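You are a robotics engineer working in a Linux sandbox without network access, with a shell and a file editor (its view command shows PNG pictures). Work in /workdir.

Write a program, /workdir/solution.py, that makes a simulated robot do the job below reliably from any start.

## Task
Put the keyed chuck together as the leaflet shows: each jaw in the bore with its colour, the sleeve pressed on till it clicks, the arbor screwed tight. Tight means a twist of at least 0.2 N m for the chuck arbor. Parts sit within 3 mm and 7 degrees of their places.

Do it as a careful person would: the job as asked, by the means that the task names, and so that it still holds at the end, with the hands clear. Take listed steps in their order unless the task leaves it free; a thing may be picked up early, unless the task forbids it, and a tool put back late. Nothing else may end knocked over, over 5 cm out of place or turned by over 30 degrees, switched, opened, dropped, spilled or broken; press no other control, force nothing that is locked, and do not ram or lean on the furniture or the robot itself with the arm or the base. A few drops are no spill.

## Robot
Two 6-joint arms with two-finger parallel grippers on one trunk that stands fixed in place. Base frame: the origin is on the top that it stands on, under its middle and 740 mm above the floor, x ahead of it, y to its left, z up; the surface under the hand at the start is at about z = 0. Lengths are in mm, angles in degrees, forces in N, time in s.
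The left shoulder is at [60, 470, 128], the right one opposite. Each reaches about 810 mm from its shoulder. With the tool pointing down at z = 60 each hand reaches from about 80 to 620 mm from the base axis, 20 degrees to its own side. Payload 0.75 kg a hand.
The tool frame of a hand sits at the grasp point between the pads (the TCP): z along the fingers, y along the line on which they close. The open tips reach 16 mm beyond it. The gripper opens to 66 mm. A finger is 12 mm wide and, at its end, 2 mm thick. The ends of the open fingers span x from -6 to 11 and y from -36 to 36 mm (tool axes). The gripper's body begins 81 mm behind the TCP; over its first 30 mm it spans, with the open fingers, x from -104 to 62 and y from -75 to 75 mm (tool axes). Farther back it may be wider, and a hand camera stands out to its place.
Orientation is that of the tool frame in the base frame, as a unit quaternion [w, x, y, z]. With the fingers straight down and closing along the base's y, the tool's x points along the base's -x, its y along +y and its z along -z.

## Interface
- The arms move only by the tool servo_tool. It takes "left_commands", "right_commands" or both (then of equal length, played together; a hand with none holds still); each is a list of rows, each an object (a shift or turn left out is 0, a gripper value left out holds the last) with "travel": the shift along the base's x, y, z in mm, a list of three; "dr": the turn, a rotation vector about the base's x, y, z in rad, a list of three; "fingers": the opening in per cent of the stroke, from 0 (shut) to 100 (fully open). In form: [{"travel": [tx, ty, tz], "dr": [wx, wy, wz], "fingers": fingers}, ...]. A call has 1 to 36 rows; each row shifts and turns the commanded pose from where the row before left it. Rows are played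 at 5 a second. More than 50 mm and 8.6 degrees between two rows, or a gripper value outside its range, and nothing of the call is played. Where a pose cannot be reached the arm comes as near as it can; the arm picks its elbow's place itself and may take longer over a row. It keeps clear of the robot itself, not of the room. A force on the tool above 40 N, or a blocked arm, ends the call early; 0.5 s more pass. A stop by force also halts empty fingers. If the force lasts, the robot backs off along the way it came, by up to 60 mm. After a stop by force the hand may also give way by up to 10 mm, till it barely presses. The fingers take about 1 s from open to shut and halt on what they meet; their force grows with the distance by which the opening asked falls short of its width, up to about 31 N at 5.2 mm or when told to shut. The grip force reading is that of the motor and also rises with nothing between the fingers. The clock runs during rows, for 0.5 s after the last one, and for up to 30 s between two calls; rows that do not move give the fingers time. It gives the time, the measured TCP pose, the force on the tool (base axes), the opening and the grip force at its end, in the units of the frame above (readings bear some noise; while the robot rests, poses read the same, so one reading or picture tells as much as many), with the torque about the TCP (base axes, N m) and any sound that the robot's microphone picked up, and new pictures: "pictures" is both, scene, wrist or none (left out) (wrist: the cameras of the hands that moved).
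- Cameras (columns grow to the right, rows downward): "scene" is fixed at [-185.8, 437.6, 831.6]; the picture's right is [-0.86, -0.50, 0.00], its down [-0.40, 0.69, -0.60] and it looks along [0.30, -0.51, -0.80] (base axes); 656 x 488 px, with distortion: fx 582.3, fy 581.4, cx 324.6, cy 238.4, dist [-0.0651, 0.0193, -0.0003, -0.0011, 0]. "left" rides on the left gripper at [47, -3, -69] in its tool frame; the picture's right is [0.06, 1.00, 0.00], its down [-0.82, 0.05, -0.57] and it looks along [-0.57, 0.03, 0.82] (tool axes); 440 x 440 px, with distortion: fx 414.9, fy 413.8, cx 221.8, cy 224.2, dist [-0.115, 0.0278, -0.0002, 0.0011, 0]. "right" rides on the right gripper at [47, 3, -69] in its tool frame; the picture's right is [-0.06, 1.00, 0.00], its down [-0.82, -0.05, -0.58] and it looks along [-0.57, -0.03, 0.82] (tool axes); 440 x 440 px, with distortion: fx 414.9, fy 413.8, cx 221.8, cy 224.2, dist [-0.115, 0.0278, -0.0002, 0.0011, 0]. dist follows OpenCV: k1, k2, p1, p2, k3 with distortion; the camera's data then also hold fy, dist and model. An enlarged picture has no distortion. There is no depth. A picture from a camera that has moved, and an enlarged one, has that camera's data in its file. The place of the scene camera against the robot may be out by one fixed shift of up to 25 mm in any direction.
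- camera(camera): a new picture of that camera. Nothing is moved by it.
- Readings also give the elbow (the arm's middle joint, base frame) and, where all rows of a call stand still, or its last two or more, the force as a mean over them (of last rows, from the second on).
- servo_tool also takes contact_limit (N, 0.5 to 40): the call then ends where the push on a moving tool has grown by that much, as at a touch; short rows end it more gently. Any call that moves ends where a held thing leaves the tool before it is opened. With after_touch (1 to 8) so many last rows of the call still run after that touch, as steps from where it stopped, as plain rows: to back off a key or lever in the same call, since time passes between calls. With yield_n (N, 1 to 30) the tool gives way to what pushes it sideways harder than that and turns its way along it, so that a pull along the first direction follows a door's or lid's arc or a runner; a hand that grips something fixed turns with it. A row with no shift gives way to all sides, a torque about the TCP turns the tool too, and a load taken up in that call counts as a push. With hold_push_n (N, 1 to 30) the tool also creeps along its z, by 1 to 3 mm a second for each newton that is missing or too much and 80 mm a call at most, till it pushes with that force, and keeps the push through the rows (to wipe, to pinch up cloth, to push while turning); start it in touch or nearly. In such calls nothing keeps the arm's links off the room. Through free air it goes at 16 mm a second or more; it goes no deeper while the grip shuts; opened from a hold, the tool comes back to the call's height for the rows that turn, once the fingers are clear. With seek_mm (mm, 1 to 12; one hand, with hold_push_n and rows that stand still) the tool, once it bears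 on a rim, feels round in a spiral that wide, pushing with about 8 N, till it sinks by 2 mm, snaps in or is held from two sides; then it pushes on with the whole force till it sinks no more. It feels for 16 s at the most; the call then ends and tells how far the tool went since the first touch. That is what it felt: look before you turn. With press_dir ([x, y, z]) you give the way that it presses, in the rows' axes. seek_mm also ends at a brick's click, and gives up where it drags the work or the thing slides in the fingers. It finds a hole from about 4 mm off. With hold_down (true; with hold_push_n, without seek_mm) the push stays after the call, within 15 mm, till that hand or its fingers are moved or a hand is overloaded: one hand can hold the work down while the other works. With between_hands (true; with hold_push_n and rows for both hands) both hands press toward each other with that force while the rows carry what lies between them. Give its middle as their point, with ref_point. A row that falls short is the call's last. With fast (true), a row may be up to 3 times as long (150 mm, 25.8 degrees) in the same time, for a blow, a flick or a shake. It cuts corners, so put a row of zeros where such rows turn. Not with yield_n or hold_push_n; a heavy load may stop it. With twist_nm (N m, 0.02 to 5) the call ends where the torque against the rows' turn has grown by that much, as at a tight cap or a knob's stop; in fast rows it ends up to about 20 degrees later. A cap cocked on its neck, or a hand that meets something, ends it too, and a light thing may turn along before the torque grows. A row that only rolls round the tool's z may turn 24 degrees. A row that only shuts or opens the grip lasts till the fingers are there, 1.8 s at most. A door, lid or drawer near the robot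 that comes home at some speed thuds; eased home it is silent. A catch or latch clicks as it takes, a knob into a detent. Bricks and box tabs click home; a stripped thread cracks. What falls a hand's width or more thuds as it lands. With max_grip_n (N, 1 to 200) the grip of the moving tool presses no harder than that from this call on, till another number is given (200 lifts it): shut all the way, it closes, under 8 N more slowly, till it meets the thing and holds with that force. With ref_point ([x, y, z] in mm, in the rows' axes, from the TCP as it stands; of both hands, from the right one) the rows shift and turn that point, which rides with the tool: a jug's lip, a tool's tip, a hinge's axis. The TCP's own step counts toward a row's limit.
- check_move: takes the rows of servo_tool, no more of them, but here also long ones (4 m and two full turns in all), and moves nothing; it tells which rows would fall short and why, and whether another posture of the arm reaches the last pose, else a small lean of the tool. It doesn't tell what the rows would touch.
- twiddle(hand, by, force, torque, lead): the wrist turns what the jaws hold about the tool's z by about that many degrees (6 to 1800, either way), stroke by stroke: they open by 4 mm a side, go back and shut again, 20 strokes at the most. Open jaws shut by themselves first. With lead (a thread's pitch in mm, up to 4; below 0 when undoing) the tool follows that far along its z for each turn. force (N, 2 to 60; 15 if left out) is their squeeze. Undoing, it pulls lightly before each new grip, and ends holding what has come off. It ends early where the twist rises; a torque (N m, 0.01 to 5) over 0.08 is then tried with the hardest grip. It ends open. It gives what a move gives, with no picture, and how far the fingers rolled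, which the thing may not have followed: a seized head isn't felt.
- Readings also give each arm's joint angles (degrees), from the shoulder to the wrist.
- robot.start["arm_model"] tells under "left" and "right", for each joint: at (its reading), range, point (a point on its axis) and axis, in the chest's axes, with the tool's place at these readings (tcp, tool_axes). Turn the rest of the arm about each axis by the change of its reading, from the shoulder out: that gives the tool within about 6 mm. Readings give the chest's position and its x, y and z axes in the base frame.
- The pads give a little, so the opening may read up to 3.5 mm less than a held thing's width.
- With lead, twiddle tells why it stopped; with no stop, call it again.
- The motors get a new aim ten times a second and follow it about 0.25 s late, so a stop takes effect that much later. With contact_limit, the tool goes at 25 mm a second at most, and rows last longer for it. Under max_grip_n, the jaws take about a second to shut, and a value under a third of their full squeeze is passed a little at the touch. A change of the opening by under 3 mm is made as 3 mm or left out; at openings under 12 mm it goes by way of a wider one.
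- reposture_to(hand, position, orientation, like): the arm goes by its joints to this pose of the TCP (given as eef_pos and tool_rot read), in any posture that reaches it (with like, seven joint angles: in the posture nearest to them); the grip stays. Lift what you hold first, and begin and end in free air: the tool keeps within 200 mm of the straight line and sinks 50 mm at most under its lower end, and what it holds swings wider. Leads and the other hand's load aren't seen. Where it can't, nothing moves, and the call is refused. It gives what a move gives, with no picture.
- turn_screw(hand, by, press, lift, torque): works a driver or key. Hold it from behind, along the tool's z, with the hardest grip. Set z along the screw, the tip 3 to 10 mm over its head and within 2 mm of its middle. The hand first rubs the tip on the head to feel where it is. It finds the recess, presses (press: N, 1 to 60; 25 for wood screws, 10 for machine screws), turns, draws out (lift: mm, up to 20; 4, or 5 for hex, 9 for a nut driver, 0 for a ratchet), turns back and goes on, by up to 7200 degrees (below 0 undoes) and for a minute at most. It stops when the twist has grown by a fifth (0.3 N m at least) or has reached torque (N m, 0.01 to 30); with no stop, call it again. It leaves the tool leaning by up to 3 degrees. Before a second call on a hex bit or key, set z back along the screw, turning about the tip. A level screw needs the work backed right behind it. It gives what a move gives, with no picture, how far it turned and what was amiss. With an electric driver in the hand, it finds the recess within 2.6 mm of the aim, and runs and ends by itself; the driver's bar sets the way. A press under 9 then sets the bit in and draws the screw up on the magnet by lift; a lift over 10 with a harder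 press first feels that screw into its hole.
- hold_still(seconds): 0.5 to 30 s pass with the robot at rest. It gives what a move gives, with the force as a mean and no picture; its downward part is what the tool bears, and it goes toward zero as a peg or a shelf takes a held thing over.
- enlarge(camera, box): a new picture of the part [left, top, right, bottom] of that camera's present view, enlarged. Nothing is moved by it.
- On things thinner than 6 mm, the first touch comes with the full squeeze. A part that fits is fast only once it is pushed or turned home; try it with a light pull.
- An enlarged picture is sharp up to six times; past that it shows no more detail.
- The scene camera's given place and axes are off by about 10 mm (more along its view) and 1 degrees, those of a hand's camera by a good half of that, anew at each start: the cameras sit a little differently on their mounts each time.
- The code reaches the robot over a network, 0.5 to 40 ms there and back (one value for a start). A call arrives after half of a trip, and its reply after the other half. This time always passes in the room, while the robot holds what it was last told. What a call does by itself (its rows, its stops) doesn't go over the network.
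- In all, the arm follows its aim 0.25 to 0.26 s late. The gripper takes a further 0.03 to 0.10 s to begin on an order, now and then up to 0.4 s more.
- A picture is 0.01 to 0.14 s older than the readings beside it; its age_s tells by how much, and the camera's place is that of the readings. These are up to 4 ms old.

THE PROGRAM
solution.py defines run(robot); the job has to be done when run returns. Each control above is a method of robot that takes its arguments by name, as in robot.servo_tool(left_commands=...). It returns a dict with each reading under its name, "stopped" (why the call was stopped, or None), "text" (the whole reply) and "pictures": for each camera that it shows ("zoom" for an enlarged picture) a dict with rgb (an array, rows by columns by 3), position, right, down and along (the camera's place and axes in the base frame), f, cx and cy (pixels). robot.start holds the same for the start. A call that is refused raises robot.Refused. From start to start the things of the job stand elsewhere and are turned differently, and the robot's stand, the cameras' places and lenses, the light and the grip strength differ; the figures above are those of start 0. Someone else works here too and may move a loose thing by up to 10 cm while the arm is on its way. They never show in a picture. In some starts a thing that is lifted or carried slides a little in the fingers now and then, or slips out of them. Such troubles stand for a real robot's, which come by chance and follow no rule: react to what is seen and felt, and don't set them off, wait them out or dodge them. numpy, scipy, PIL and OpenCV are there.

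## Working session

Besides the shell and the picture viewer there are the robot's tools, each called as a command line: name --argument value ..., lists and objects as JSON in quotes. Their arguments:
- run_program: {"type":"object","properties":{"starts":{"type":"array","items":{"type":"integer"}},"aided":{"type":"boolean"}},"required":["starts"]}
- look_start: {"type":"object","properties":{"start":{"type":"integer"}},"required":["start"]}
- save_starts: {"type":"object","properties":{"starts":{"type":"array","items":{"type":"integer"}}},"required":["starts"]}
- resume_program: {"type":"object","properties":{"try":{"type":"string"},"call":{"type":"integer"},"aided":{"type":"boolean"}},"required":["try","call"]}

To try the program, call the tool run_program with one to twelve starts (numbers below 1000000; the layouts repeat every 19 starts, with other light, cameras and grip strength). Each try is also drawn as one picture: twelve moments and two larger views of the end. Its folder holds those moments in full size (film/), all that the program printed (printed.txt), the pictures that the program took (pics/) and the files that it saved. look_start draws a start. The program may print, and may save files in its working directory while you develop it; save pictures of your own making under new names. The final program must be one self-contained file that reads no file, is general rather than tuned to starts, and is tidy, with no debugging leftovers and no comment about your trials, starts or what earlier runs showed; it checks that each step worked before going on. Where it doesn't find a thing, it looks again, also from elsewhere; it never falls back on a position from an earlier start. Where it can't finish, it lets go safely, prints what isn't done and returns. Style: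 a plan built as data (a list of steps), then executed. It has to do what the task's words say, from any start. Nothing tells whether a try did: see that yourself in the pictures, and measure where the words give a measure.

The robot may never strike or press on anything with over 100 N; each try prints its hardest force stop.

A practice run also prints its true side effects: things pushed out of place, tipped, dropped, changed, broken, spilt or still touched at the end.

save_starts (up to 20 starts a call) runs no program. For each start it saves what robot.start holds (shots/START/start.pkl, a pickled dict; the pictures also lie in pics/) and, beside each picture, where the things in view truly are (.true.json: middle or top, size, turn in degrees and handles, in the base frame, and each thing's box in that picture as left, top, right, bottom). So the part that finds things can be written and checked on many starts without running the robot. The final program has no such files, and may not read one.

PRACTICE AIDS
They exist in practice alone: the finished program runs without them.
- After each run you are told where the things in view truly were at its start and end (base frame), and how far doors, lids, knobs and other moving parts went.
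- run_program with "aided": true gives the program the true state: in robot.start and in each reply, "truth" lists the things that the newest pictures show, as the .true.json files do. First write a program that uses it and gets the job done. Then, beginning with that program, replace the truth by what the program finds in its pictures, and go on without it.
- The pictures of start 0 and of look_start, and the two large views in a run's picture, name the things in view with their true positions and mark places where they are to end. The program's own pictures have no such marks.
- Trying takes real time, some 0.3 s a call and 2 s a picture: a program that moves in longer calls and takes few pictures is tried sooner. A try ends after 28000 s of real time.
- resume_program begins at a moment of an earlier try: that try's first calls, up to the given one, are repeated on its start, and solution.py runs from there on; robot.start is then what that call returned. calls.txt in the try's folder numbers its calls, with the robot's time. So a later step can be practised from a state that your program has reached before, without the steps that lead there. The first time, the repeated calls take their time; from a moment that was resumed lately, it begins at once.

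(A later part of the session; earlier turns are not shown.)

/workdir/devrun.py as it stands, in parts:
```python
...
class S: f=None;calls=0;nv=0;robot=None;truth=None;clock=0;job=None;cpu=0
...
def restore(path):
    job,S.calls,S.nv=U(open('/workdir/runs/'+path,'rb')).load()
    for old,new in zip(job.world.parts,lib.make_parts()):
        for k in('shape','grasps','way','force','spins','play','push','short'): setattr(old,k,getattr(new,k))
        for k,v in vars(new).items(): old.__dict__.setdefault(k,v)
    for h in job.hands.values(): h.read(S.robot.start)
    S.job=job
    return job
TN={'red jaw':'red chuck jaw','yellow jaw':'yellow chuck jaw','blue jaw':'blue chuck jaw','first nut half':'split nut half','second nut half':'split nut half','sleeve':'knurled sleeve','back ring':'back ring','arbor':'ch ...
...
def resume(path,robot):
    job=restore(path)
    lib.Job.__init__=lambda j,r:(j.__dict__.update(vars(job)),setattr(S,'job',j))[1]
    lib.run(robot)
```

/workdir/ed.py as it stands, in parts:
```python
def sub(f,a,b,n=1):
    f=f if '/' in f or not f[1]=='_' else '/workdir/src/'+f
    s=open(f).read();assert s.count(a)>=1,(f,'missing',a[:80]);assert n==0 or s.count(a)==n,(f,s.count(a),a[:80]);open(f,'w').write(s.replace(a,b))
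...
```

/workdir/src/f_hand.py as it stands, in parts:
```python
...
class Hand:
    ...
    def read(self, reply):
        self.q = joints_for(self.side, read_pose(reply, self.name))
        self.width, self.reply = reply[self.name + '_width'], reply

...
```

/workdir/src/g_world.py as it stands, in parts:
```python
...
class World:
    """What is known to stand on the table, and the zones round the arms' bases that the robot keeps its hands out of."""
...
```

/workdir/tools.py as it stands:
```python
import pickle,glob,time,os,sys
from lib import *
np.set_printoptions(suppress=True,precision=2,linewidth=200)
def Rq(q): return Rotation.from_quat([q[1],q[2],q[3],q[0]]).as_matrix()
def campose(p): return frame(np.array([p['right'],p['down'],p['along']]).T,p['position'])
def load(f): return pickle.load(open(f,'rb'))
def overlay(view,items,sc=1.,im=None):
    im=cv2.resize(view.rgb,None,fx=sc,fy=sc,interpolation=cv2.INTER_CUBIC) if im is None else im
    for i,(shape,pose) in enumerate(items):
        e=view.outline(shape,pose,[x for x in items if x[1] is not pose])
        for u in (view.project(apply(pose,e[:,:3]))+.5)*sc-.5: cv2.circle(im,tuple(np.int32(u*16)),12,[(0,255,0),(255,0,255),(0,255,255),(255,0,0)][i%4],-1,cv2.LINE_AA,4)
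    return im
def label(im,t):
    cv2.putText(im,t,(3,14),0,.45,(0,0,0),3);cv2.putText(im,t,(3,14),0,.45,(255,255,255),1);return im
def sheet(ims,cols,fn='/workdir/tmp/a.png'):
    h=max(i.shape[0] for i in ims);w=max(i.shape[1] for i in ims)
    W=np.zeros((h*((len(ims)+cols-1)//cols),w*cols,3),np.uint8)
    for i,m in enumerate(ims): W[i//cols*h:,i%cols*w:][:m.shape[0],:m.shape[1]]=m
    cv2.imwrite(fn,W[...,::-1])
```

```bash
cd /workdir; sed -n 361,720p src/h_job.py
```

```text
        """Draws the held part clear of its seat, the way it came; one that sticks is let go where it is."""
        part = hand.held
        for offset in part.way[1::-1] if part.seat is not None else ():
            seat, here = self.world.body @ part.seat, (hand.pose @ hand.hold)[:3, 3]
            goal = hand.reachable(shift((seat @ offset)[:3, 3] - here) @ hand.pose)
            if norm(offset[:3, 3]) > norm(here - seat[:3, 3]) + 1 and not self.slide_in(hand, hand.pose, goal, 14, 8):
                part.on_body, part.fast = inv(self.world.body) @ hand.pose @ hand.hold, True
                self.let_go(hand)
                raise Trouble('the %s sticks in the chuck' % part.name)
        part.seat = None

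    def let_go(self, hand):
        part, pose = hand.held, hand.pose @ hand.hold
        hand.spread(min(hand.grasp.width + (4.5 if part.kind == 'jaw' else 7), STROKE))
        hand.held, part.pose = None, pose
        self.withdraw(hand)

    def withdraw(self, hand):
        """Draws the fingers back along themselves, as far as the arm reaches."""
        path = [np.clip(q, JOINT_LOW - 1, JOINT_HIGH + 1) for q in hand.straight(hand.pose @ shift(0, 0, -30))]
        hand.play([hand.q, *(q for q in path if hand.margin(q) > -1.5)], pace=10)

    def set_down(self, hand, wished=()):
        """Lays the held part down in a wished pose, or else as nearly flat as the hand can."""
        part, world = hand.held, self.world
        choices = [(rest[1, 3], slant, [rest]) for rest in wished for slant in (0, .2)]
        choices += [(SIDE_Y * hand.side, slant) for slant in (0, .25, .5, .75, 1)]
        for places in itertools.chain([wished], (resting_places(world, hand, part, *choice) for choice in choices)):
            options = [reach_costs(world, hand, part, rest, [hand.grasp._replace(pose=inv(hand.hold))], -1.4) for rest in places]
            cost, grip = min(((cost[0], grips[0]) for cost, grips in options), key=lambda option: option[0], default=(NEVER, None))
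            if cost < NEVER / 9:
                break
        else:
            raise Trouble('the %s cannot be laid down as it is held' % part.name)
        rest = grip @ hand.hold
        lift = shift(0, 0, 30 if part.kind in ('jaw', 'arbor') and rest[2, 2] > .9 else 14)
        self.go(hand, hand.reachable(lift @ grip))
        self.see_hold(hand, hand.look())
        grip = hand.reachable(rest @ inv(hand.hold))
        hand.settle(hand.reachable(lift @ grip), hand.hold[:3, 3], 1.2)
        self.slide_in(hand, hand.pose, shift(0, 0, -1) @ grip, 3)
        self.let_go(hand)
        part.pose = rest

    def fetch(self, part):
        """Takes a loose part so that it can be fitted, by way of other resting places if need be; returns the hand."""
        for _ in range(5):
            self.locate(part)
            move = best_move(self.world, self.hands.values(), part)
            self.pick(move.hand, part, move.grasp, move.grip)
            if move.rests is None:
                return move.hand
            self.set_down(move.hand, move.rests)
        raise Trouble('the %s does not come to lie so that it can be fitted' % part.name)

    def reject(self, part, fault):
        """Takes a badly fitted part off the chuck again."""
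        self.done.discard(part.name)
        for hand in self.hands.values():
            hand.heard = ''
        move = easiest_move(self.world, self.hands.values(), part)
        self.pick(move.hand, part, move.grasp, move.grip)
        raise Trouble('the %s %s' % (part.name, fault))

    def install(self, name):
        """Brings a part onto its seat and makes sure of it there."""
        world, part = self.world, self.world.part(name)
        if part.on_body is None:
            if part.kind == 'half' and all(half.on_body is None for half in world.halves()):
                choose_nut_seats(world, self.hands)
            hand = self.fetch(part)
            self.lower(hand, part)
            part.on_body = part.seat
            self.let_go(hand)
        if not self.seated(part):
            self.reject(part, 'does not sit in its place')

    # ------------------------------------------------------------ work at the chuck

    def hand_at_chuck(self):
        return min(self.hands.values(), key=lambda hand: norm(hand.pose[:3, 3] - self.world.body[:3, 3]))

    def inspect(self, *parts):
        """Finds how parts sit on the chuck, and returns the views; a part that is not there has to be fetched anew."""
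        world, hand, views = self.world, self.hand_at_chuck(), []
        world.move_body(world.body)
        target = np.mean([part.middle() for part in parts], 0)
        target[2] = apply(parts[0].pose, parts[0].shape.points)[:, 2].max() - 25 * (parts[0].kind == 'arbor')
        for tilt in (24, 40):
            views.append(self.look_at(hand, target, 155, tilt, views, [part.shape for part in parts]))
            if self.see_body(views[-1]) is None and len(views) == 1:
                self.seek_body(self.hands.values())
                raise Trouble('the chuck body was not where it had been')
        views = [hand.place_view(view) for view in views]
        for part in parts:
            guesses = [part.pose] + [world.body @ part.seat @ offset for offset in STRAYS[part.kind]]
            matches = [fit(views, part.shape, guess, (4, 2.5), world.things(part), (6, 4, 3, 2)) for guess in guesses]
            match = max(matches, key=lambda match: quality(match) - (part.kind == 'half') * gap(match.pose, part.pose)[1] / 250)
            part.pose, part.on_body = match.pose, inv(world.body) @ match.pose
            if quality(match) < .3:
                part.pose, part.on_body, part.last_y = None, None, world.body[1, 3]
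                self.done.discard(part.name)
                raise Trouble('the %s is not on the chuck' % part.name)
        return views

    def seated(self, part):
        """Whether a part sits well enough for the next step; a jaw or the ring that hangs is pressed down."""
        distance, degrees = {'jaw': (2.5, 7), 'half': (9, 20), 'sleeve': (11, 6), 'ring': (1.8, 5), 'arbor': (10, 7)}[part.kind]
        for pressed in range(3):
            self.inspect(part)
            if part.astray()[0] < distance + .7 * pressed and part.astray()[1] < degrees:
                if part.kind in ('jaw', 'ring'):
                    part.on_body = part.seat
                return True
            if pressed == 2 or part.kind not in ('jaw', 'ring') or part.astray()[1] > 12 or norm((inv(part.seat) @ part.on_body)[:2, 3]) > 3:
                break
            self.press(part, 2 if part.kind == 'jaw' else 22, 8)
        return False

    def come_to(self, hand, pose, width):
        """Brings the empty fingers to a pose in the body's frame; returns the body's pose as it shows from there."""
        for _ in range(3):
            before = self.world.body
            self.go(hand, before @ pose @ shift(0, 0, -25), width)
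            hand.spread(width)
            body = self.see_body(hand.look())
            if body is None and not self.approach(hand, pose @ shift(0, 0, -25)):
                continue
            if alike(self.world.body, before, 5, 4):
                if body is None:
                    body = self.world.body
                    self.go(hand, body @ pose @ shift(0, 0, -25))
                hand.play(hand.straight(body @ pose), pace=6)
                hand.settle(body @ pose, within=1, weights=(1, 1, .7))
                return body
        raise Trouble('the chuck body does not keep still')

    def press(self, part, width, force):
        """Pushes on the top of a part on the chuck with both fingertips, ever harder, till it snaps or the force is reached."""
        world, hand = self.world, self.hand_at_chuck()
        top = part.seat @ shift(0, 0, apply(inv(part.seat) @ part.on_body, part.shape.points)[:, 2].max() + 6)
        poses = np.array([top @ turn(Z, spin) @ turn(Y, lean) @ DOWN @ shift(np.clip(-lean / 3, -5, 5), 0, -TIP)
                          for spin, lean in lattice(range(0, 360, 15), range(-40, 41, 5))])
        cost = 3 * (1 + poses[:, 2, 2]) + np.abs(hand.joints(world.body @ poses) - hand.q).max(1) / 90
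        for trial in (shift(-10 * top[:3, 2]) @ poses, poses @ shift(0, 0, -25)):
            cost += pose_costs(world, hand, world.body @ trial, (width,), part, need=-1)
        if cost.min() >= NEVER / 9:
            raise Trouble('the %s cannot be pressed' % part.name)
        body = self.come_to(hand, poses[cost.argmin()], width)
        pose, way, hand.heard = body @ poses[cost.argmin()], -(body @ top)[:3, 2], ''
        for push in np.r_[4, 4, 4, 4, np.arange(8, force + 1, 4)]:
            goal = shift(way * (-hand.miss(pose, TIP * Z) @ way)) @ pose
            if not hand.play([hand.joints(goal)], touching=True, push=(push * way, TIP * Z)) or 'snap' in hand.heard:
                break
        hand.relax()
        hand.play(hand.straight(pose), pace=6)
        return 'snap' in hand.heard

    def read_nut(self):
        """How the halves lie on the collar: the turn of their split, their gape across it and their slip along it.

        The split of a closed nut hardly shows, so it counts as turned off its seat only if two ways of seeing it agree.
        """
        world, halves = self.world, self.world.halves()
        views = self.inspect(*halves)
        for half in halves:
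            if angle(half.on_body[:3, 2], Z) > 8 or half.on_body[2, 3] > COLLAR + 3:
                self.reject(half, 'does not lie on the collar')
        square = np.array([frame(half.seat[:3, :3], half.on_body[:3, 3]) for half in halves])
        by_fit = np.mean([heading((inv(half.seat) @ half.on_body)[:3, 0]) for half in halves])
        by_ends = max(round(by_fit) + np.arange(-14, 15),
                      key=lambda twist: split_support(views, world.body @ square @ turn(Z, twist), world.things(*halves)))
        first, second = square @ turn(Z, (by_fit + by_ends) / 2 * (abs(by_fit - by_ends) < 2.8))
        gape, slip, _ = first[:3, :3].T @ (first - second)[:3, 3]
        return wrap(heading(first[:3, 0]), 180), max(gape, 0), slip

    def close_nut(self):
        """Brings the halves together round the jaws and turns their split to where the leaflet shows it."""
        halves = self.world.halves()
        if self.world.part('sleeve').on_body is not None:
            return
        for leeway in np.arange(8) / 4:
            yaw, gape, slip = self.read_nut()
            if abs(slip) > 4.2 and gape < 1:
                self.reject(halves[1], 'has slid past the other half')
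            finished = abs(yaw) < 3.6 + leeway and np.hypot(gape, slip) < 1.2 + leeway
            if not finished:
                sweep = -yaw * (abs(yaw) >= 3.6 + leeway and abs(slip) < 1.7 + leeway)
                yaw += self.grip_nut(yaw, sweep, heading((gape + 1, slip)))
            for half in halves:
                half.seats = nut_seats(yaw)
                half.on_body = half.seat = min(half.seats, key=lambda seat: gap(seat, half.on_body)[1])
            if finished:
                return
        raise Trouble('the nut does not close')

    def grip_nut(self, yaw, sweep, offset):
        """Turns the nut by up to `sweep` and returns that turn, or just closes the fingers to its width, aslant by `offset`.

        Under a firm grip the halves slide past each other, unless it is nearly square to their split.
        """
        def bias(azimuths):
            slant = wrap(azimuths - 90, 180)
            if sweep:
                return np.abs(slant) / 12 + 9 * (np.abs(slant) > 11) + NEVER * (np.abs(slant) > 21)
            return ((slant - np.clip(.8 * offset, -35, 35)) / 12) ** 2

        world, centre = self.world, shift(0, 0, COLLAR + 6) @ turn(Z, yaw)
        sweeps = [(sweep, 0), (sweep / 2, 6), (sweep / 4, 12)]
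        hand, grips = best_orbit(world, self.hands, world.body @ centre, 12.5, (STROKE, 52), world.halves(), sweeps, bias)
        body = self.come_to(hand, centre @ grips[0], STROKE)
        if sweep:
            hand.squeeze(10)
            hand.play([hand.joints(body @ centre @ grip) for grip in grips[1:]], pace=20, touching=True, twist_nm=.4)
            hand.relax()
        else:
            hand.spread(48.4)
        hand.spread(62)
        self.withdraw(hand)
        return heading((grips[-1] @ inv(grips[0]))[:3, 0])

    def click_sleeve(self):
        """Presses the sleeve on till it clicks."""
        sleeve = self.world.part('sleeve')
        clicked = any('snap' in hand.heard for hand in self.hands.values())
        for _ in range(3):
            clicked = clicked or self.press(sleeve, 38, 32)
            self.inspect(sleeve)
            if clicked or sleeve.astray()[1] > 5:
                break
        if sleeve.astray()[0] > (3.5 if clicked or sleeve.fast else 1):
            self.reject(sleeve, 'does not go home')
        if not clicked:
            print('the sleeve was pressed fully down, but no click was heard')
        sleeve.on_body = sleeve.seat

    def screw(self, turns):
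        """Turns the arbor in, stroke by stroke, by so many turns or till it has resisted twice; tells whether it has.

        Once it has resisted the strokes are short, since fingers that slip on it drag the stand along.
        """
        world, arbor, stops = self.world, self.world.part('arbor'), []
        height = arbor.on_body[2, 3]
        hand, grips = best_orbit(world, self.hands, world.body @ shift(0, 0, height + 25), 9, (38, 26), [arbor],
                                 [(-sweep, 600 / sweep) for sweep in range(40, 171, 10)])
        axis = self.come_to(hand, shift(0, 0, height + 25) @ grips[0], 38)
        while turns > 0 and sum(stops[-4:]) < 2:
            if len(stops) % 5 == 4 or any(stops[-3:]):
                match = fit([hand.look()], ARBOR, axis @ shift(0, 0, height), (.3, (2, 2, .7)), world.things(arbor), slop=(.01, .05))
                if quality(match) > .3:
                    axis = shift(*(match.pose - axis)[:2, 3], 0) @ axis
            resisted, gone = self.stroke(hand, axis @ shift(0, 0, height + 25) @ grips[:5 if any(stops[-3:]) else None])
            stops.append(resisted)
            turns, height = turns - max(gone, .05), max(height - PITCH * gone, arbor.seat[2, 3])
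            arbor.on_body = shift(0, 0, height)
        world.move_body(world.body)
        self.withdraw(hand)
        return sum(stops[-4:]) == 2

    def stroke(self, hand, poses):
        """Grips the arbor, turns it along the poses and goes back open; returns whether it resisted, and the turns made."""
        path, head = [hand.joints(pose) for pose in poses], 9 * Z
        if hand.settle(poses[0], head, 1.6, weights=(1, 1, .8)) > 5:
            raise Trouble('the open fingers are held up at the arbor')
        hand.squeeze(200)
        if not 22 < hand.width < 28:
            raise Trouble('the fingers did not close properly on the arbor')
        whole = hand.play(path[1:], pace=42, touching=True, push=(-3 * Z, head), twist_nm=TWIST)
        resisted = 'torque' in (hand.reply['stopped'] or '')
        if whole and norm(hand.miss(poses[-1], head)[:2]) > 5.5:
            raise Trouble('the arbor has shifted')
        reached = int(np.argmin([gap(pose, hand.pose)[1] for pose in poses]))
        hand.spread(38)
        hand.play(path[:max(reached, 1)][::-1], pace=42)
        return resisted, gap(poses[0], poses[reached])[1] / 360

    def tighten_arbor(self):
        """Screws the arbor down till it resists, or till the fingers have slipped on it at their hardest grip."""
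        arbor, tight = self.world.part('arbor'), False
        for _ in range(6):
            self.inspect(arbor)
            if arbor.astray()[1] > 7:
                self.reject(arbor, 'stands askew')
            thread = max(arbor.on_body[2, 3] - arbor.seat[2, 3], 0)
            if thread < 1.5 and tight:
                return
            tight = self.screw(thread / PITCH + 1.3) or thread < 1.5
        raise Trouble('the arbor does not screw in')

    # ------------------------------------------------------------ after trouble

    def recover(self):
        """Leaves both hands empty and free, with what they held laid down."""
        for hand in self.hands.values():
            hand.balks.append(hand.q)
            hand.relax()
            part = hand.held
            if part and hand.lost_hold():
                hand.held, part.on_body, part.last_y = None, part.seat, hand.pose[1, 3]
            elif part:
                self.draw_back(hand)
                self.set_down(hand)
            elif hand.reply[hand.name + '_grip_force'] > 4:
                hand.spread(min(hand.width + 12, STROKE))


# ---------------------------------------------------------------- the plan

Step = collections.namedtuple('Step', 'name action arguments relies_on', defaults=[(), None])

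PLAN = [
    Step('survey of the table', Job.survey),
    Step('search for the parts', Job.find_parts),
    *(Step(name, Job.install, [name]) for name in ('red jaw', 'yellow jaw', 'blue jaw', 'first nut half', 'second nut half')),
    Step('closing of the nut', Job.close_nut),
    Step('sleeve', Job.install, ['sleeve'], 'closing of the nut'),
    Step('click of the sleeve', Job.click_sleeve, (), 'closing of the nut'),
    Step('back ring', Job.install, ['back ring']),
    Step('arbor', Job.install, ['arbor']),
    Step('tightening of the arbor', Job.tighten_arbor),
]
TRIES = 7


def execute(job, robot):
    """Works off the plan; after trouble, it goes on with the first step that is not, or no longer, done."""
    setbacks = collections.Counter()
    while len(job.done) < len(PLAN) and max(setbacks.values(), default=0) < TRIES:
        step = next(step for step in PLAN if step.name not in job.done)
        try:
            step.action(job, *step.arguments)
            job.done.add(step.name)
        except (Trouble, robot.Refused) as trouble:
            print('%s: %s' % (step.name, trouble))
            setbacks[step.name] += 1
            job.done.discard(step.relies_on)
            for _ in range(3):
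                with contextlib.suppress(Trouble, robot.Refused):
                    job.recover()
                    break


def run(robot):
    job = Job(robot)
    execute(job, robot)
    for hand in job.hands.values():
        with contextlib.suppress(Trouble, robot.Refused):
            if hand.held:
                job.let_go(hand)
            job.park(hand)
    missing = [step.name for step in PLAN if step.name not in job.done]
    print('not done: ' + ', '.join(missing) if missing else 'the chuck is assembled')
```

```bash
cd /workdir; cat src/f_hand.py; cat s n
```

```text
# ---------------------------------------------------------------- one arm with its gripper and camera

STROKE = 66
REAR_ROOM = {'left': 190, 'right': 114}
DOWN = frame(np.diag([-1., 1, -1]))


class Trouble(Exception):
    """Something did not go as planned; the step is taken up again from what is seen."""


def read_pose(reply, name):
    w, x, y, z = reply[name + '_tool_rot']
    return frame(Rotation.from_quat([x, y, z, w]).as_matrix(), reply[name + '_eef_pos'])


def camera_pose(picture):
    axes = np.array([picture['right'], picture['down'], picture['along']]).T
    return frame(Rotation.from_matrix(axes).as_matrix(), picture['position'])


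def row_between(a, b, count=1):
    """The row that, played so many times, takes the tool from one pose to the other."""
    return {'travel': ((b - a)[:3, 3] / count).tolist(), 'dr': (rotvec(b @ inv(a)) / count).tolist()}


class Hand:
    """Works in true poses of the grip, whose frame is tied to the fingertips as the camera sees them.

    A moving joint trails its command by the friction band; `slack` is how far it trails now.
    """
    SPRINGS, BAND = np.radians([260, 260, 300, 55, 55, 30]), np.array([.15, .64, .3, .2, .22, .15])
    SAG = np.array([0, .1, .09, .3, .1, 0])

    def __init__(self, robot, name):
        self.robot, self.name, self.side = robot, name, SIDES[name]
        mount = inv(read_pose(robot.start, name)) @ camera_pose(robot.start['pictures'][name])
        self.model, self.eye = ArmModel(self.side, mount), mount
        self.slack, self.held, self.hold, self.heard, self.balks = np.zeros(6), None, None, '', []
        self.read(robot.start)

    def read(self, reply):
        self.q = joints_for(self.side, read_pose(reply, self.name))
        self.width, self.reply = reply[self.name + '_width'], reply

    @property
    def pose(self):
        return self.pose_at(self.q)

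    def pose_at(self, q):
        return self.model.camera(q) @ inv(self.eye)

    def joints(self, pose):
        return self.model.readings(pose @ self.eye, exact=pose.ndim == 2)

    def margin(self, q):
        """How many degrees keep the joints from their limits, and the upper arm from the wall behind it."""
        rear = -UPPER_ARM[2] * np.sin(np.radians(q[..., :2])).prod(-1)
        return np.minimum(joint_margin(q), (REAR_ROOM[self.name] - rear) / 4)

    def reachable(self, pose):
        """The pose, leant about the fingertips as little as it takes to keep the joints within their ranges."""
        tips = apply(pose, 12 * Z)
        poses = np.array([turn(axis, lean, tips) @ pose for lean in range(9) for axis in (Y, self.side * -X, -Y, self.side * X)])
        return poses[(self.margin(self.joints(poses)) > -.6).argmax()]

    def misgivings(self, q):
        """A cost for joint angles near those at which something went wrong."""
        return sum(3 * ramp(np.abs(q - balk).max(-1), 22, 6) for balk in self.balks)

    def slopes(self, point):
        """Turn (rad) and shift of a point of the grip, per degree of each joint."""
        _, frames, axes = chain(self.side, self.q)
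        return twists(shift(apply(self.pose, point)), axes, frames[:, :3, 3])

    def order(self, q):
        """The tool pose to be commanded for the arm to sag to these joint angles."""
        return chain(self.side, q - self.SAG * weight_torques(self.side, q))[0]

    def may_go(self, pose, width):
        """Whether the robot lets the hand come to a pose from behind, or would keep it off its own body."""
        behind = self.joints(pose @ shift(0, 0, -40))
        poses = [self.order(q) for q in (*np.linspace(self.q, behind, 4), self.joints(pose))]
        rows = [{**row_between(a, b), 'fingers': 100 * width / STROKE} for a, b in zip(poses, poses[1:])]
        return 'fall short' not in self.robot.check_move(**{self.name + '_commands': rows})['text']

    def send(self, commands, fingers=None, **options):
        """Plays joint commands as rows; tells whether all of them were played."""
        rows, last = [], self.order(self.q + self.slack)
        for command in commands:
            pose = self.order(command)
            distance, degrees = gap(pose, last)
            count = 1 + int(max(distance / 49, degrees / 8.4))
            rows += count * [row_between(last, pose, count)]
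            last = pose
        if fingers is not None:
            rows[:1] = [{**(rows[0] if rows else {}), 'fingers': float(np.clip(100 * fingers / STROKE, 0, 100))}]
        aim = commands[-1] if len(commands) else self.q + self.slack
        for first in range(0, len(rows), 36):
            self.read(self.robot.servo_tool(**{self.name + '_commands': rows[first:first + 36]}, pictures='none', **options))
            self.heard += self.reply['text'].lower()
            if self.reply['stopped'] or 'out of reach' in self.reply['text']:
                self.slack = np.zeros(6)
                return False
        self.slack = aim - self.q
        return True

    def play(self, path, pace=35, touching=False, push=None, **options):
        """Follows joint waypoints at `pace` mm a row, allowing for friction. Unless `touching`, the way is to be free.

        `push` is a (force, point of the grip) that builds up on the way.
        """
        steps, start = [self.q], self.q
        if self.margin(np.array(path)).min() < min(-1.6, self.margin(self.q) - .5):
            raise Trouble('a pose is out of reach')
        for goal in path:
            distance, degrees = gap(chain(self.side, steps[-1])[0], chain(self.side, goal)[0])
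            count = 1 + int(max(distance, degrees * 5, np.abs(goal - steps[-1]).max() * 5) / pace)
            steps += list(np.linspace(steps[-1], goal, count + 1)[1:])
        if pace > 10 and len(steps) > 2:
            steps[-1:] = [goal + share * (steps[-2] - goal) for share in (.4, .12, 0)]
        lead, turned, commands = np.zeros(6), self.q, []
        load = np.zeros(6) if push is None else np.degrees(self.slopes(push[1])[3:].T @ push[0]) / 1000 / self.SPRINGS
        for i, q in enumerate(steps[1:], 1):
            moving = np.abs(q - turned) > .04
            lead, turned = np.where(moving, np.sign(q - turned) * self.BAND, lead), np.where(moving, q, turned)
            commands.append(q + lead + load * i / (len(steps) - 1))
        whole = self.send(commands + commands[-1:] * 2 + [goal + load], **options)
        if not touching:
            if not whole:
                self.balks.append(goal)
                raise Trouble('the %s arm was stopped: %s' % (self.name, self.reply['stopped'] or 'out of reach'))
            self.slack = np.clip(self.slack, -self.BAND, self.BAND) / 2 * (np.abs(self.q - start).max() < 3)
        return whole

    def straight(self, *poses, step=8):
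        """Joint waypoints along straight lines from here through the poses."""
        path, last = [], self.pose
        for pose in poses:
            count = 1 + int(max(gap(pose, last)) / step)
            path += [self.joints(blend(last, pose, k / count)) for k in range(1, count + 1)]
            last = pose
        return path

    def miss(self, pose, point):
        return apply(pose, point) - apply(self.pose, point)

    def settle(self, pose, point=(0, 0, 10), within=.6, tries=9, weights=(1, 1, .5)):
        """Nudges the joints till a point of the grip is where the pose puts it; returns how far off it stays.

        A joint that moves at all slips by a little more or less than asked, so as few are moved as will do.
        A hand that comes no nearer is held up by something, and stops pushing.
        """
        scale, offs, strain = np.r_[np.degrees([.45] * 3), weights], [0, 0], np.zeros(6)
        for left in range(tries, -1, -1):
            error = scale * np.r_[rotvec(pose @ inv(self.pose)), self.miss(pose, point)]
            offs.append(norm(error[3:]))
            if min(offs[-3:]) > max(2.5, .6 * offs[-3]):
                self.slack += strain
                self.relax()
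                break
            if not left or offs[-1] < within * (1 if left > 3 else 1.5) and norm(error[:3]) < .75:
                break
            options, slopes = [], scale[:, None] * self.slopes(point)
            for moved in itertools.islice(itertools.product((0, 1), repeat=6), 1, None):
                some = slopes * moved
                step = np.linalg.solve(some.T @ some + .03 * np.eye(6), some.T @ error)
                options.append((np.sum((error - some @ step) ** 2) + np.sum((.16 * some) ** 2), step.tolist()))
            goal = self.q + min(options)[1]
            self.play([goal], pace=9)
            strain += goal - self.q - self.slack
        return offs[-1]

    def relax(self):
        """Takes off whatever push is left."""
        self.send([self.q])

    def take(self, part, grasp, hold):
        self.held, self.grasp, self.hold, self.first_hold, self.clarity = part, grasp, hold, hold, 0

    def lost_hold(self):
        return self.width < max(self.grasp.width - 5, .8)

    def spread(self, width):
        self.send([], fingers=width, max_grip_n=200)

    def squeeze(self, force):
        self.send([], fingers=0, max_grip_n=force)

    def look(self):
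        reply = self.robot.camera(camera=self.name)
        picture, self.heard = reply['pictures'][self.name], self.heard + reply['text'].lower()
        view = View(picture, None)
        view.hand, view.picture, view.width = self, picture, self.width
        view.q = joints_for(self.side, camera_pose(picture) @ inv(self.model.mount))
        view.load = self.held and (self.held.shape, self.hold)
        return self.place_view(view)

    def place_view(self, view):
        """Sets a view's pose and covers by what is now known of the arm."""
        view.grip = self.pose_at(view.q)
        view.pose, view.covers = view.grip @ self.eye, [(fingers_shape(view.width), view.grip)]
        return view
#!/bin/bash
# s RUN : key lines
for d in runs/$1*; do echo "== $d"; grep -n "${2:-STEP\|TROUBLE\|MOVE\|ASTRAY\|!!\|orbit\|nut yaw\|pressed\|screwed\|slide_in\|end real\|Error}" $d/out.txt | cut -c1-${W:-200}; done
#!/bin/bash
# n RUN : nut summary
for d in runs/$1*; do echo "== $d"; awk '/STEP closing/{f=1} /STEP sleeve/{f=0} f' $d/out.txt | grep 'ASTRAY second\|NUT\|TROUBLE' | sed 's/ASTRAY second nut half.*true/true/; s/^\[[0-9 s]*\] *//; s/ 67\. *\]/]/g; s/ t0//g' | paste - - | cut -c1-150 | head -${H:-8}; done
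```

```bash
cd /workdir; python build.py; grep -h "CHECKPOINT 422" runs/057_start64/out.txt; grep -h "CHECKPOINT \(276\|433\)" runs/057_start74/out.txt; cat ed.py; cat off.py; cat build.py
```

```text
[422 907s] CHECKPOINT 422
[276 628s] CHECKPOINT 276
[433 982s] CHECKPOINT 433
def sub(f,a,b,n=1):
    f=f if '/' in f or not f[1]=='_' else '/workdir/src/'+f
    s=open(f).read();assert s.count(a)>=1,(f,'missing',a[:80]);assert n==0 or s.count(a)==n,(f,s.count(a),a[:80]);open(f,'w').write(s.replace(a,b))
def between(f,a,b,new):
    f=f if '/' in f or not f[1]=='_' else '/workdir/src/'+f
    s=open(f).read();i=s.index(a);j=s.index(b,i+1) if b else len(s);open(f,'w').write(s[:i]+new+s[j:])
import sys; sys.path.insert(0,'/workdir')
from devrun import *
class FakeRobot:
    Refused=Exception
def offline(path):
    S.robot=FakeRobot();S.f=sys.stdout
    job,S.calls,S.nv=U(open('/workdir/runs/'+path,'rb')).load()
    for old,new in zip(job.world.parts,lib.make_parts()):
        for k in('shape','grasps','way','force','spins','play','push','short'): setattr(old,k,getattr(new,k))
        for k,v in vars(new).items(): old.__dict__.setdefault(k,v)
    for h in job.hands.values(): h.__dict__.setdefault('balks',[])
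    job.world.__dict__.setdefault('zones',lib.World().zones)
    return job
import glob,sys
src=''.join(open(f).read() for f in sorted(glob.glob('/workdir/src/[a-z]_*.py')))
open('/workdir/lib.py','w').write(src)
if len(sys.argv)>1: open('/workdir/solution.py','w').write(src)
```

```bash
cd /workdir; cat > solution.py <<'E'
import sys; sys.path.insert(0,'/workdir')
from devrun import *
@guard
def run(robot):
    c=robot.start['clock']
    ck=min({907:'057_start64/ck_422.pkl',628:'057_start74/ck_276.pkl',982:'057_start74/ck_433.pkl'}.items(),key=lambda kv:abs(kv[0]-c))[1]
    resume(ck,robot)
E
python - <<'E'
import sys
sys.path.insert(0,'/workdir')
from ed import *
sub('/workdir/devrun.py',"    for h in job.hands.values(): h.read(S.robot.start)\n","    for h in job.hands.values(): h.read(S.robot.start)\n    job.world.zones=lib.World().zones\n")
E
```

```text
(no output)
```

resume_program --try "057_start64" --call 422 --aided true

```text
start 64: the program ran to its end; ended at 1006 s after 440 calls; force stops 0; side effects: none; picture: runs/059_start64/film.png
truly, at the start (base frame, mm): chuck body on its stand middle [130.0, 24.0, 50.0], turned 117.0 degrees; red chuck jaw middle [137.0, 316.0, 36.0], turned -62.0 degrees; yellow chuck jaw middle [163.0, 267.0, 36.0], turned -62.0 degrees; blue chuck jaw middle [188.0, 219.0, 36.0], turned -62.0 degrees; split nut half middle [131.0, 149.0, 13.0], turned -5.0 degrees; split nut half middle [83.0, 190.0, 14.0], turned 117.0 degrees; back ring middle [95.0, -231.0, 20.0], turned -81.0 degrees; knurled sleeve middle [160.0, -126.0, 28.0], turned 6.0 degrees; chuck arbor middle [10.0, -201.0, 12.0], turned 176.0 degrees; chuck leaflet middle [403.0, 36.0, 133.0], turned -97.0 degrees; sleeve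 board middle [127.0, -177.0, 13.0], turned -81.0 degrees; jaw board middle [123.0, 246.0, 16.0], turned -62.0 degrees
truly, at the end (base frame, mm): chuck body on its stand middle [130.0, 24.0, 50.0], turned 117.0 degrees; back ring middle [130.0, 24.0, 99.0], turned -132.0 degrees; knurled sleeve middle [130.0, 24.0, 76.0], turned 24.0 degrees; chuck arbor middle [60.0, -351.0, 12.0], turned -84.0 degrees; jaw board middle [123.0, 246.0, 16.0], turned -62.0 degrees; sleeve board middle [127.0, -177.0, 13.0], turned -81.0 degrees; chuck leaflet middle [403.0, 36.0, 133.0], turned -97.0 degrees
arbor: no hand can take the arbor
arbor: no hand can take the arbor
arbor: no hand can take the arbor
arbor: no hand can take the arbor
arbor: no hand can take the arbor
arbor: no hand can take the arbor
arbor: no hand can take the arbor
not done: arbor, tightening of the arbor
```

```bash
cd /workdir; ls runs | tail -5; W=220 ./s 059 | head -30; grep -c . runs/059_start64/calls.txt; tail -22 runs/059_start64/calls.txt | cut -c1-200
```

```text
057_start74
057_start75
057_start76
058_start64
059_start64
== runs/059_start64
1:[422 0s] STEP arbor real2
8:[427 914s]   !!  right hand would fall short: row 3, 4 (row 3: the arm would meet the robot's body; short by 2.0 mm and 19.0 degrees; no clear posture reaches the last pose from here)
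9:[428 914s]   !!  right hand would fall short: row 3, 4 (row 3: the arm would meet the robot's body; short by 4.0 mm and 3.0 degrees; no clear posture reaches the last pose from here)
10:[429 914s]   !!  right hand would fall short: row 3, 4 (row 3: the arm would meet the robot's body; short by 2.0 mm and 16.0 degrees; no clear posture reaches the last pose from here)
11:[430 914s]   !!  right hand would fall short: row 3, 4 (row 3: the arm would meet the robot's body; short by 5.0 mm and 5.0 degrees; no clear posture reaches the last pose from here)
12:[431 914s]   !!  right hand would fall short: row 3, 4 (row 3: the arm would meet the robot's body; short by 3.0 mm and 20.0 degrees; no clear posture reaches the last pose from here)
13:[432 914s]   !!  right hand would fall short: row 3, 4 (row 3: the arm would meet the robot's body; short by 2.0 mm and 12.0 degrees; no clear posture reaches the last pose from here)
14:[433 914s]   !!  right hand would fall short: row 3, 4 (row 3: the arm would meet the robot's body; short by 5.0 mm and 5.0 degrees; no clear posture reaches the last pose from here)
15:[434 914s]   !!  right hand would fall short: row 3, 4 (row 3: the arm would meet the robot's body; short by 5.0 mm and 3.0 degrees; no clear posture reaches the last pose from here)
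16:[435 914s]   !!  right hand would fall short: row 3, 4 (row 3: the arm would meet the robot's body; short by 3.0 mm and 20.0 degrees; no clear posture reaches the last pose from here)
17:[436 914s]   !!  right hand would fall short: row 3, 4 (row 3: the arm would meet the robot's body; short by 2.0 mm and 19.0 degrees; no clear posture reaches the last pose from here)
18:[437 914s]   !!  right hand would fall short: row 3, 4 (row 3: the arm would meet the robot's body; short by 4.0 mm and 3.0 degrees; no clear posture reaches the last pose from here)
19:[438 914s]   !!  right hand would fall short: row 3, 4 (row 3: the arm would meet the robot's body; short by 2.0 mm and 16.0 degrees; no clear posture reaches the last pose from here)
20:[439 914s]   !!  right hand would fall short: row 3, 4 (row 3: the arm would meet the robot's body; short by 5.0 mm and 5.0 degrees; no clear posture reaches the last pose from here)
21:[440 914s]   !!  right hand would fall short: row 3, 4 (row 3: the arm would meet the robot's body; short by 5.0 mm and 5.0 degrees; no clear posture reaches the last pose from here)
22:[441 914s]   !!  right hand would fall short: row 3, 4 (row 3: the arm would meet the robot's body; short by 5.0 mm and 3.0 degrees; no clear posture reaches the last pose from here)
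23:[442 914s]   !!  right hand would fall short: row 3, 4 (row 3: the arm would meet the robot's body; short by 2.0 mm and 12.0 degrees; no clear posture reaches the last pose from here)
24:[443 914s]   !!  right hand would fall short: row 3, 4 (row 3: the arm would meet the robot's body; short by 11.0 mm and 4.0 degrees; no clear posture reaches the last pose from here)
25:[444 914s]   !!  right hand would fall short: row 3, 4 (row 3: the arm would meet the robot's body; short by 3.0 mm and 11.0 degrees; no clear posture reaches the last pose from here)
26:[445 914s]   !!  right hand would fall short: row 3, 4 (row 3: the arm would meet the robot's body; short by 4.0 mm and 17.0 degrees; no clear posture reaches the last pose from here)
27:[446 914s]   !!  right hand would fall short: row 3, 4 (row 3: the arm would meet the robot's body; short by 16.0 mm and 5.0 degrees; no clear posture reaches the last pose from here)
28:[447 914s]   !!  right hand would fall short: row 3, 4 (row 3: the arm would meet the robot's body; short by 6.0 mm and 9.0 degrees; no clear posture reaches the last pose from here)
29:[448 914s]   !!  right hand would fall short: row 3, 4 (row 3: the arm would meet the robot's body; short by 2.0 mm and 19.0 degrees; no clear posture reaches the last pose from here)
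30:[449 914s]   !!  right hand would fall short: row 3, 4 (row 3: the arm would meet the robot's body; short by 4.0 mm and 3.0 degrees; no clear posture reaches the last pose from here)
31:[450 914s]   !!  right hand would fall short: row 3, 4 (row 3: the arm would meet the robot's body; short by 2.0 mm and 16.0 degrees; no clear posture reaches the last pose from here)
32:[451 914s]   !!  right hand would fall short: row 3, 4 (row 3: the arm would meet the robot's body; short by 5.0 mm and 5.0 degrees; no clear posture reaches the last pose from here)
33:[452 914s]   !!  right hand would fall short: row 3, 4 (row 3: the arm would meet the robot's body; short by 3.0 mm and 20.0 degrees; no clear posture reaches the last pose from here)
34:[453 914s]   !!  right hand would fall short: row 3, 4 (row 3: the arm would meet the robot's body; short by 2.0 mm and 12.0 degrees; no clear posture reaches the last pose from here)
35:[454 914s]   !!  right hand would fall short: row 3, 4 (row 3: the arm would meet the robot's body; short by 5.0 mm and 5.0 degrees; no clear posture reaches the last pose from here)
862
841 999.1 s check_move
842 999.1 s check_move
843 999.1 s check_move
844 999.2 s check_move
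845 999.2 s check_move
846 999.2 s check_move
847 999.2 s check_move
848 999.3 s check_move
849 999.3 s check_move
850 999.3 s check_move
851 999.4 s check_move
852 999.4 s check_move
853 999.4 s check_move
854 999.5 s check_move
855 999.5 s check_move
856 999.5 s check_move
857 999.5 s check_move
858 999.6 s check_move
859 1000.3 s servo_tool
860 1001.0 s servo_tool
861 1002.4 s servo_tool
862 1005.9 s servo_tool
```

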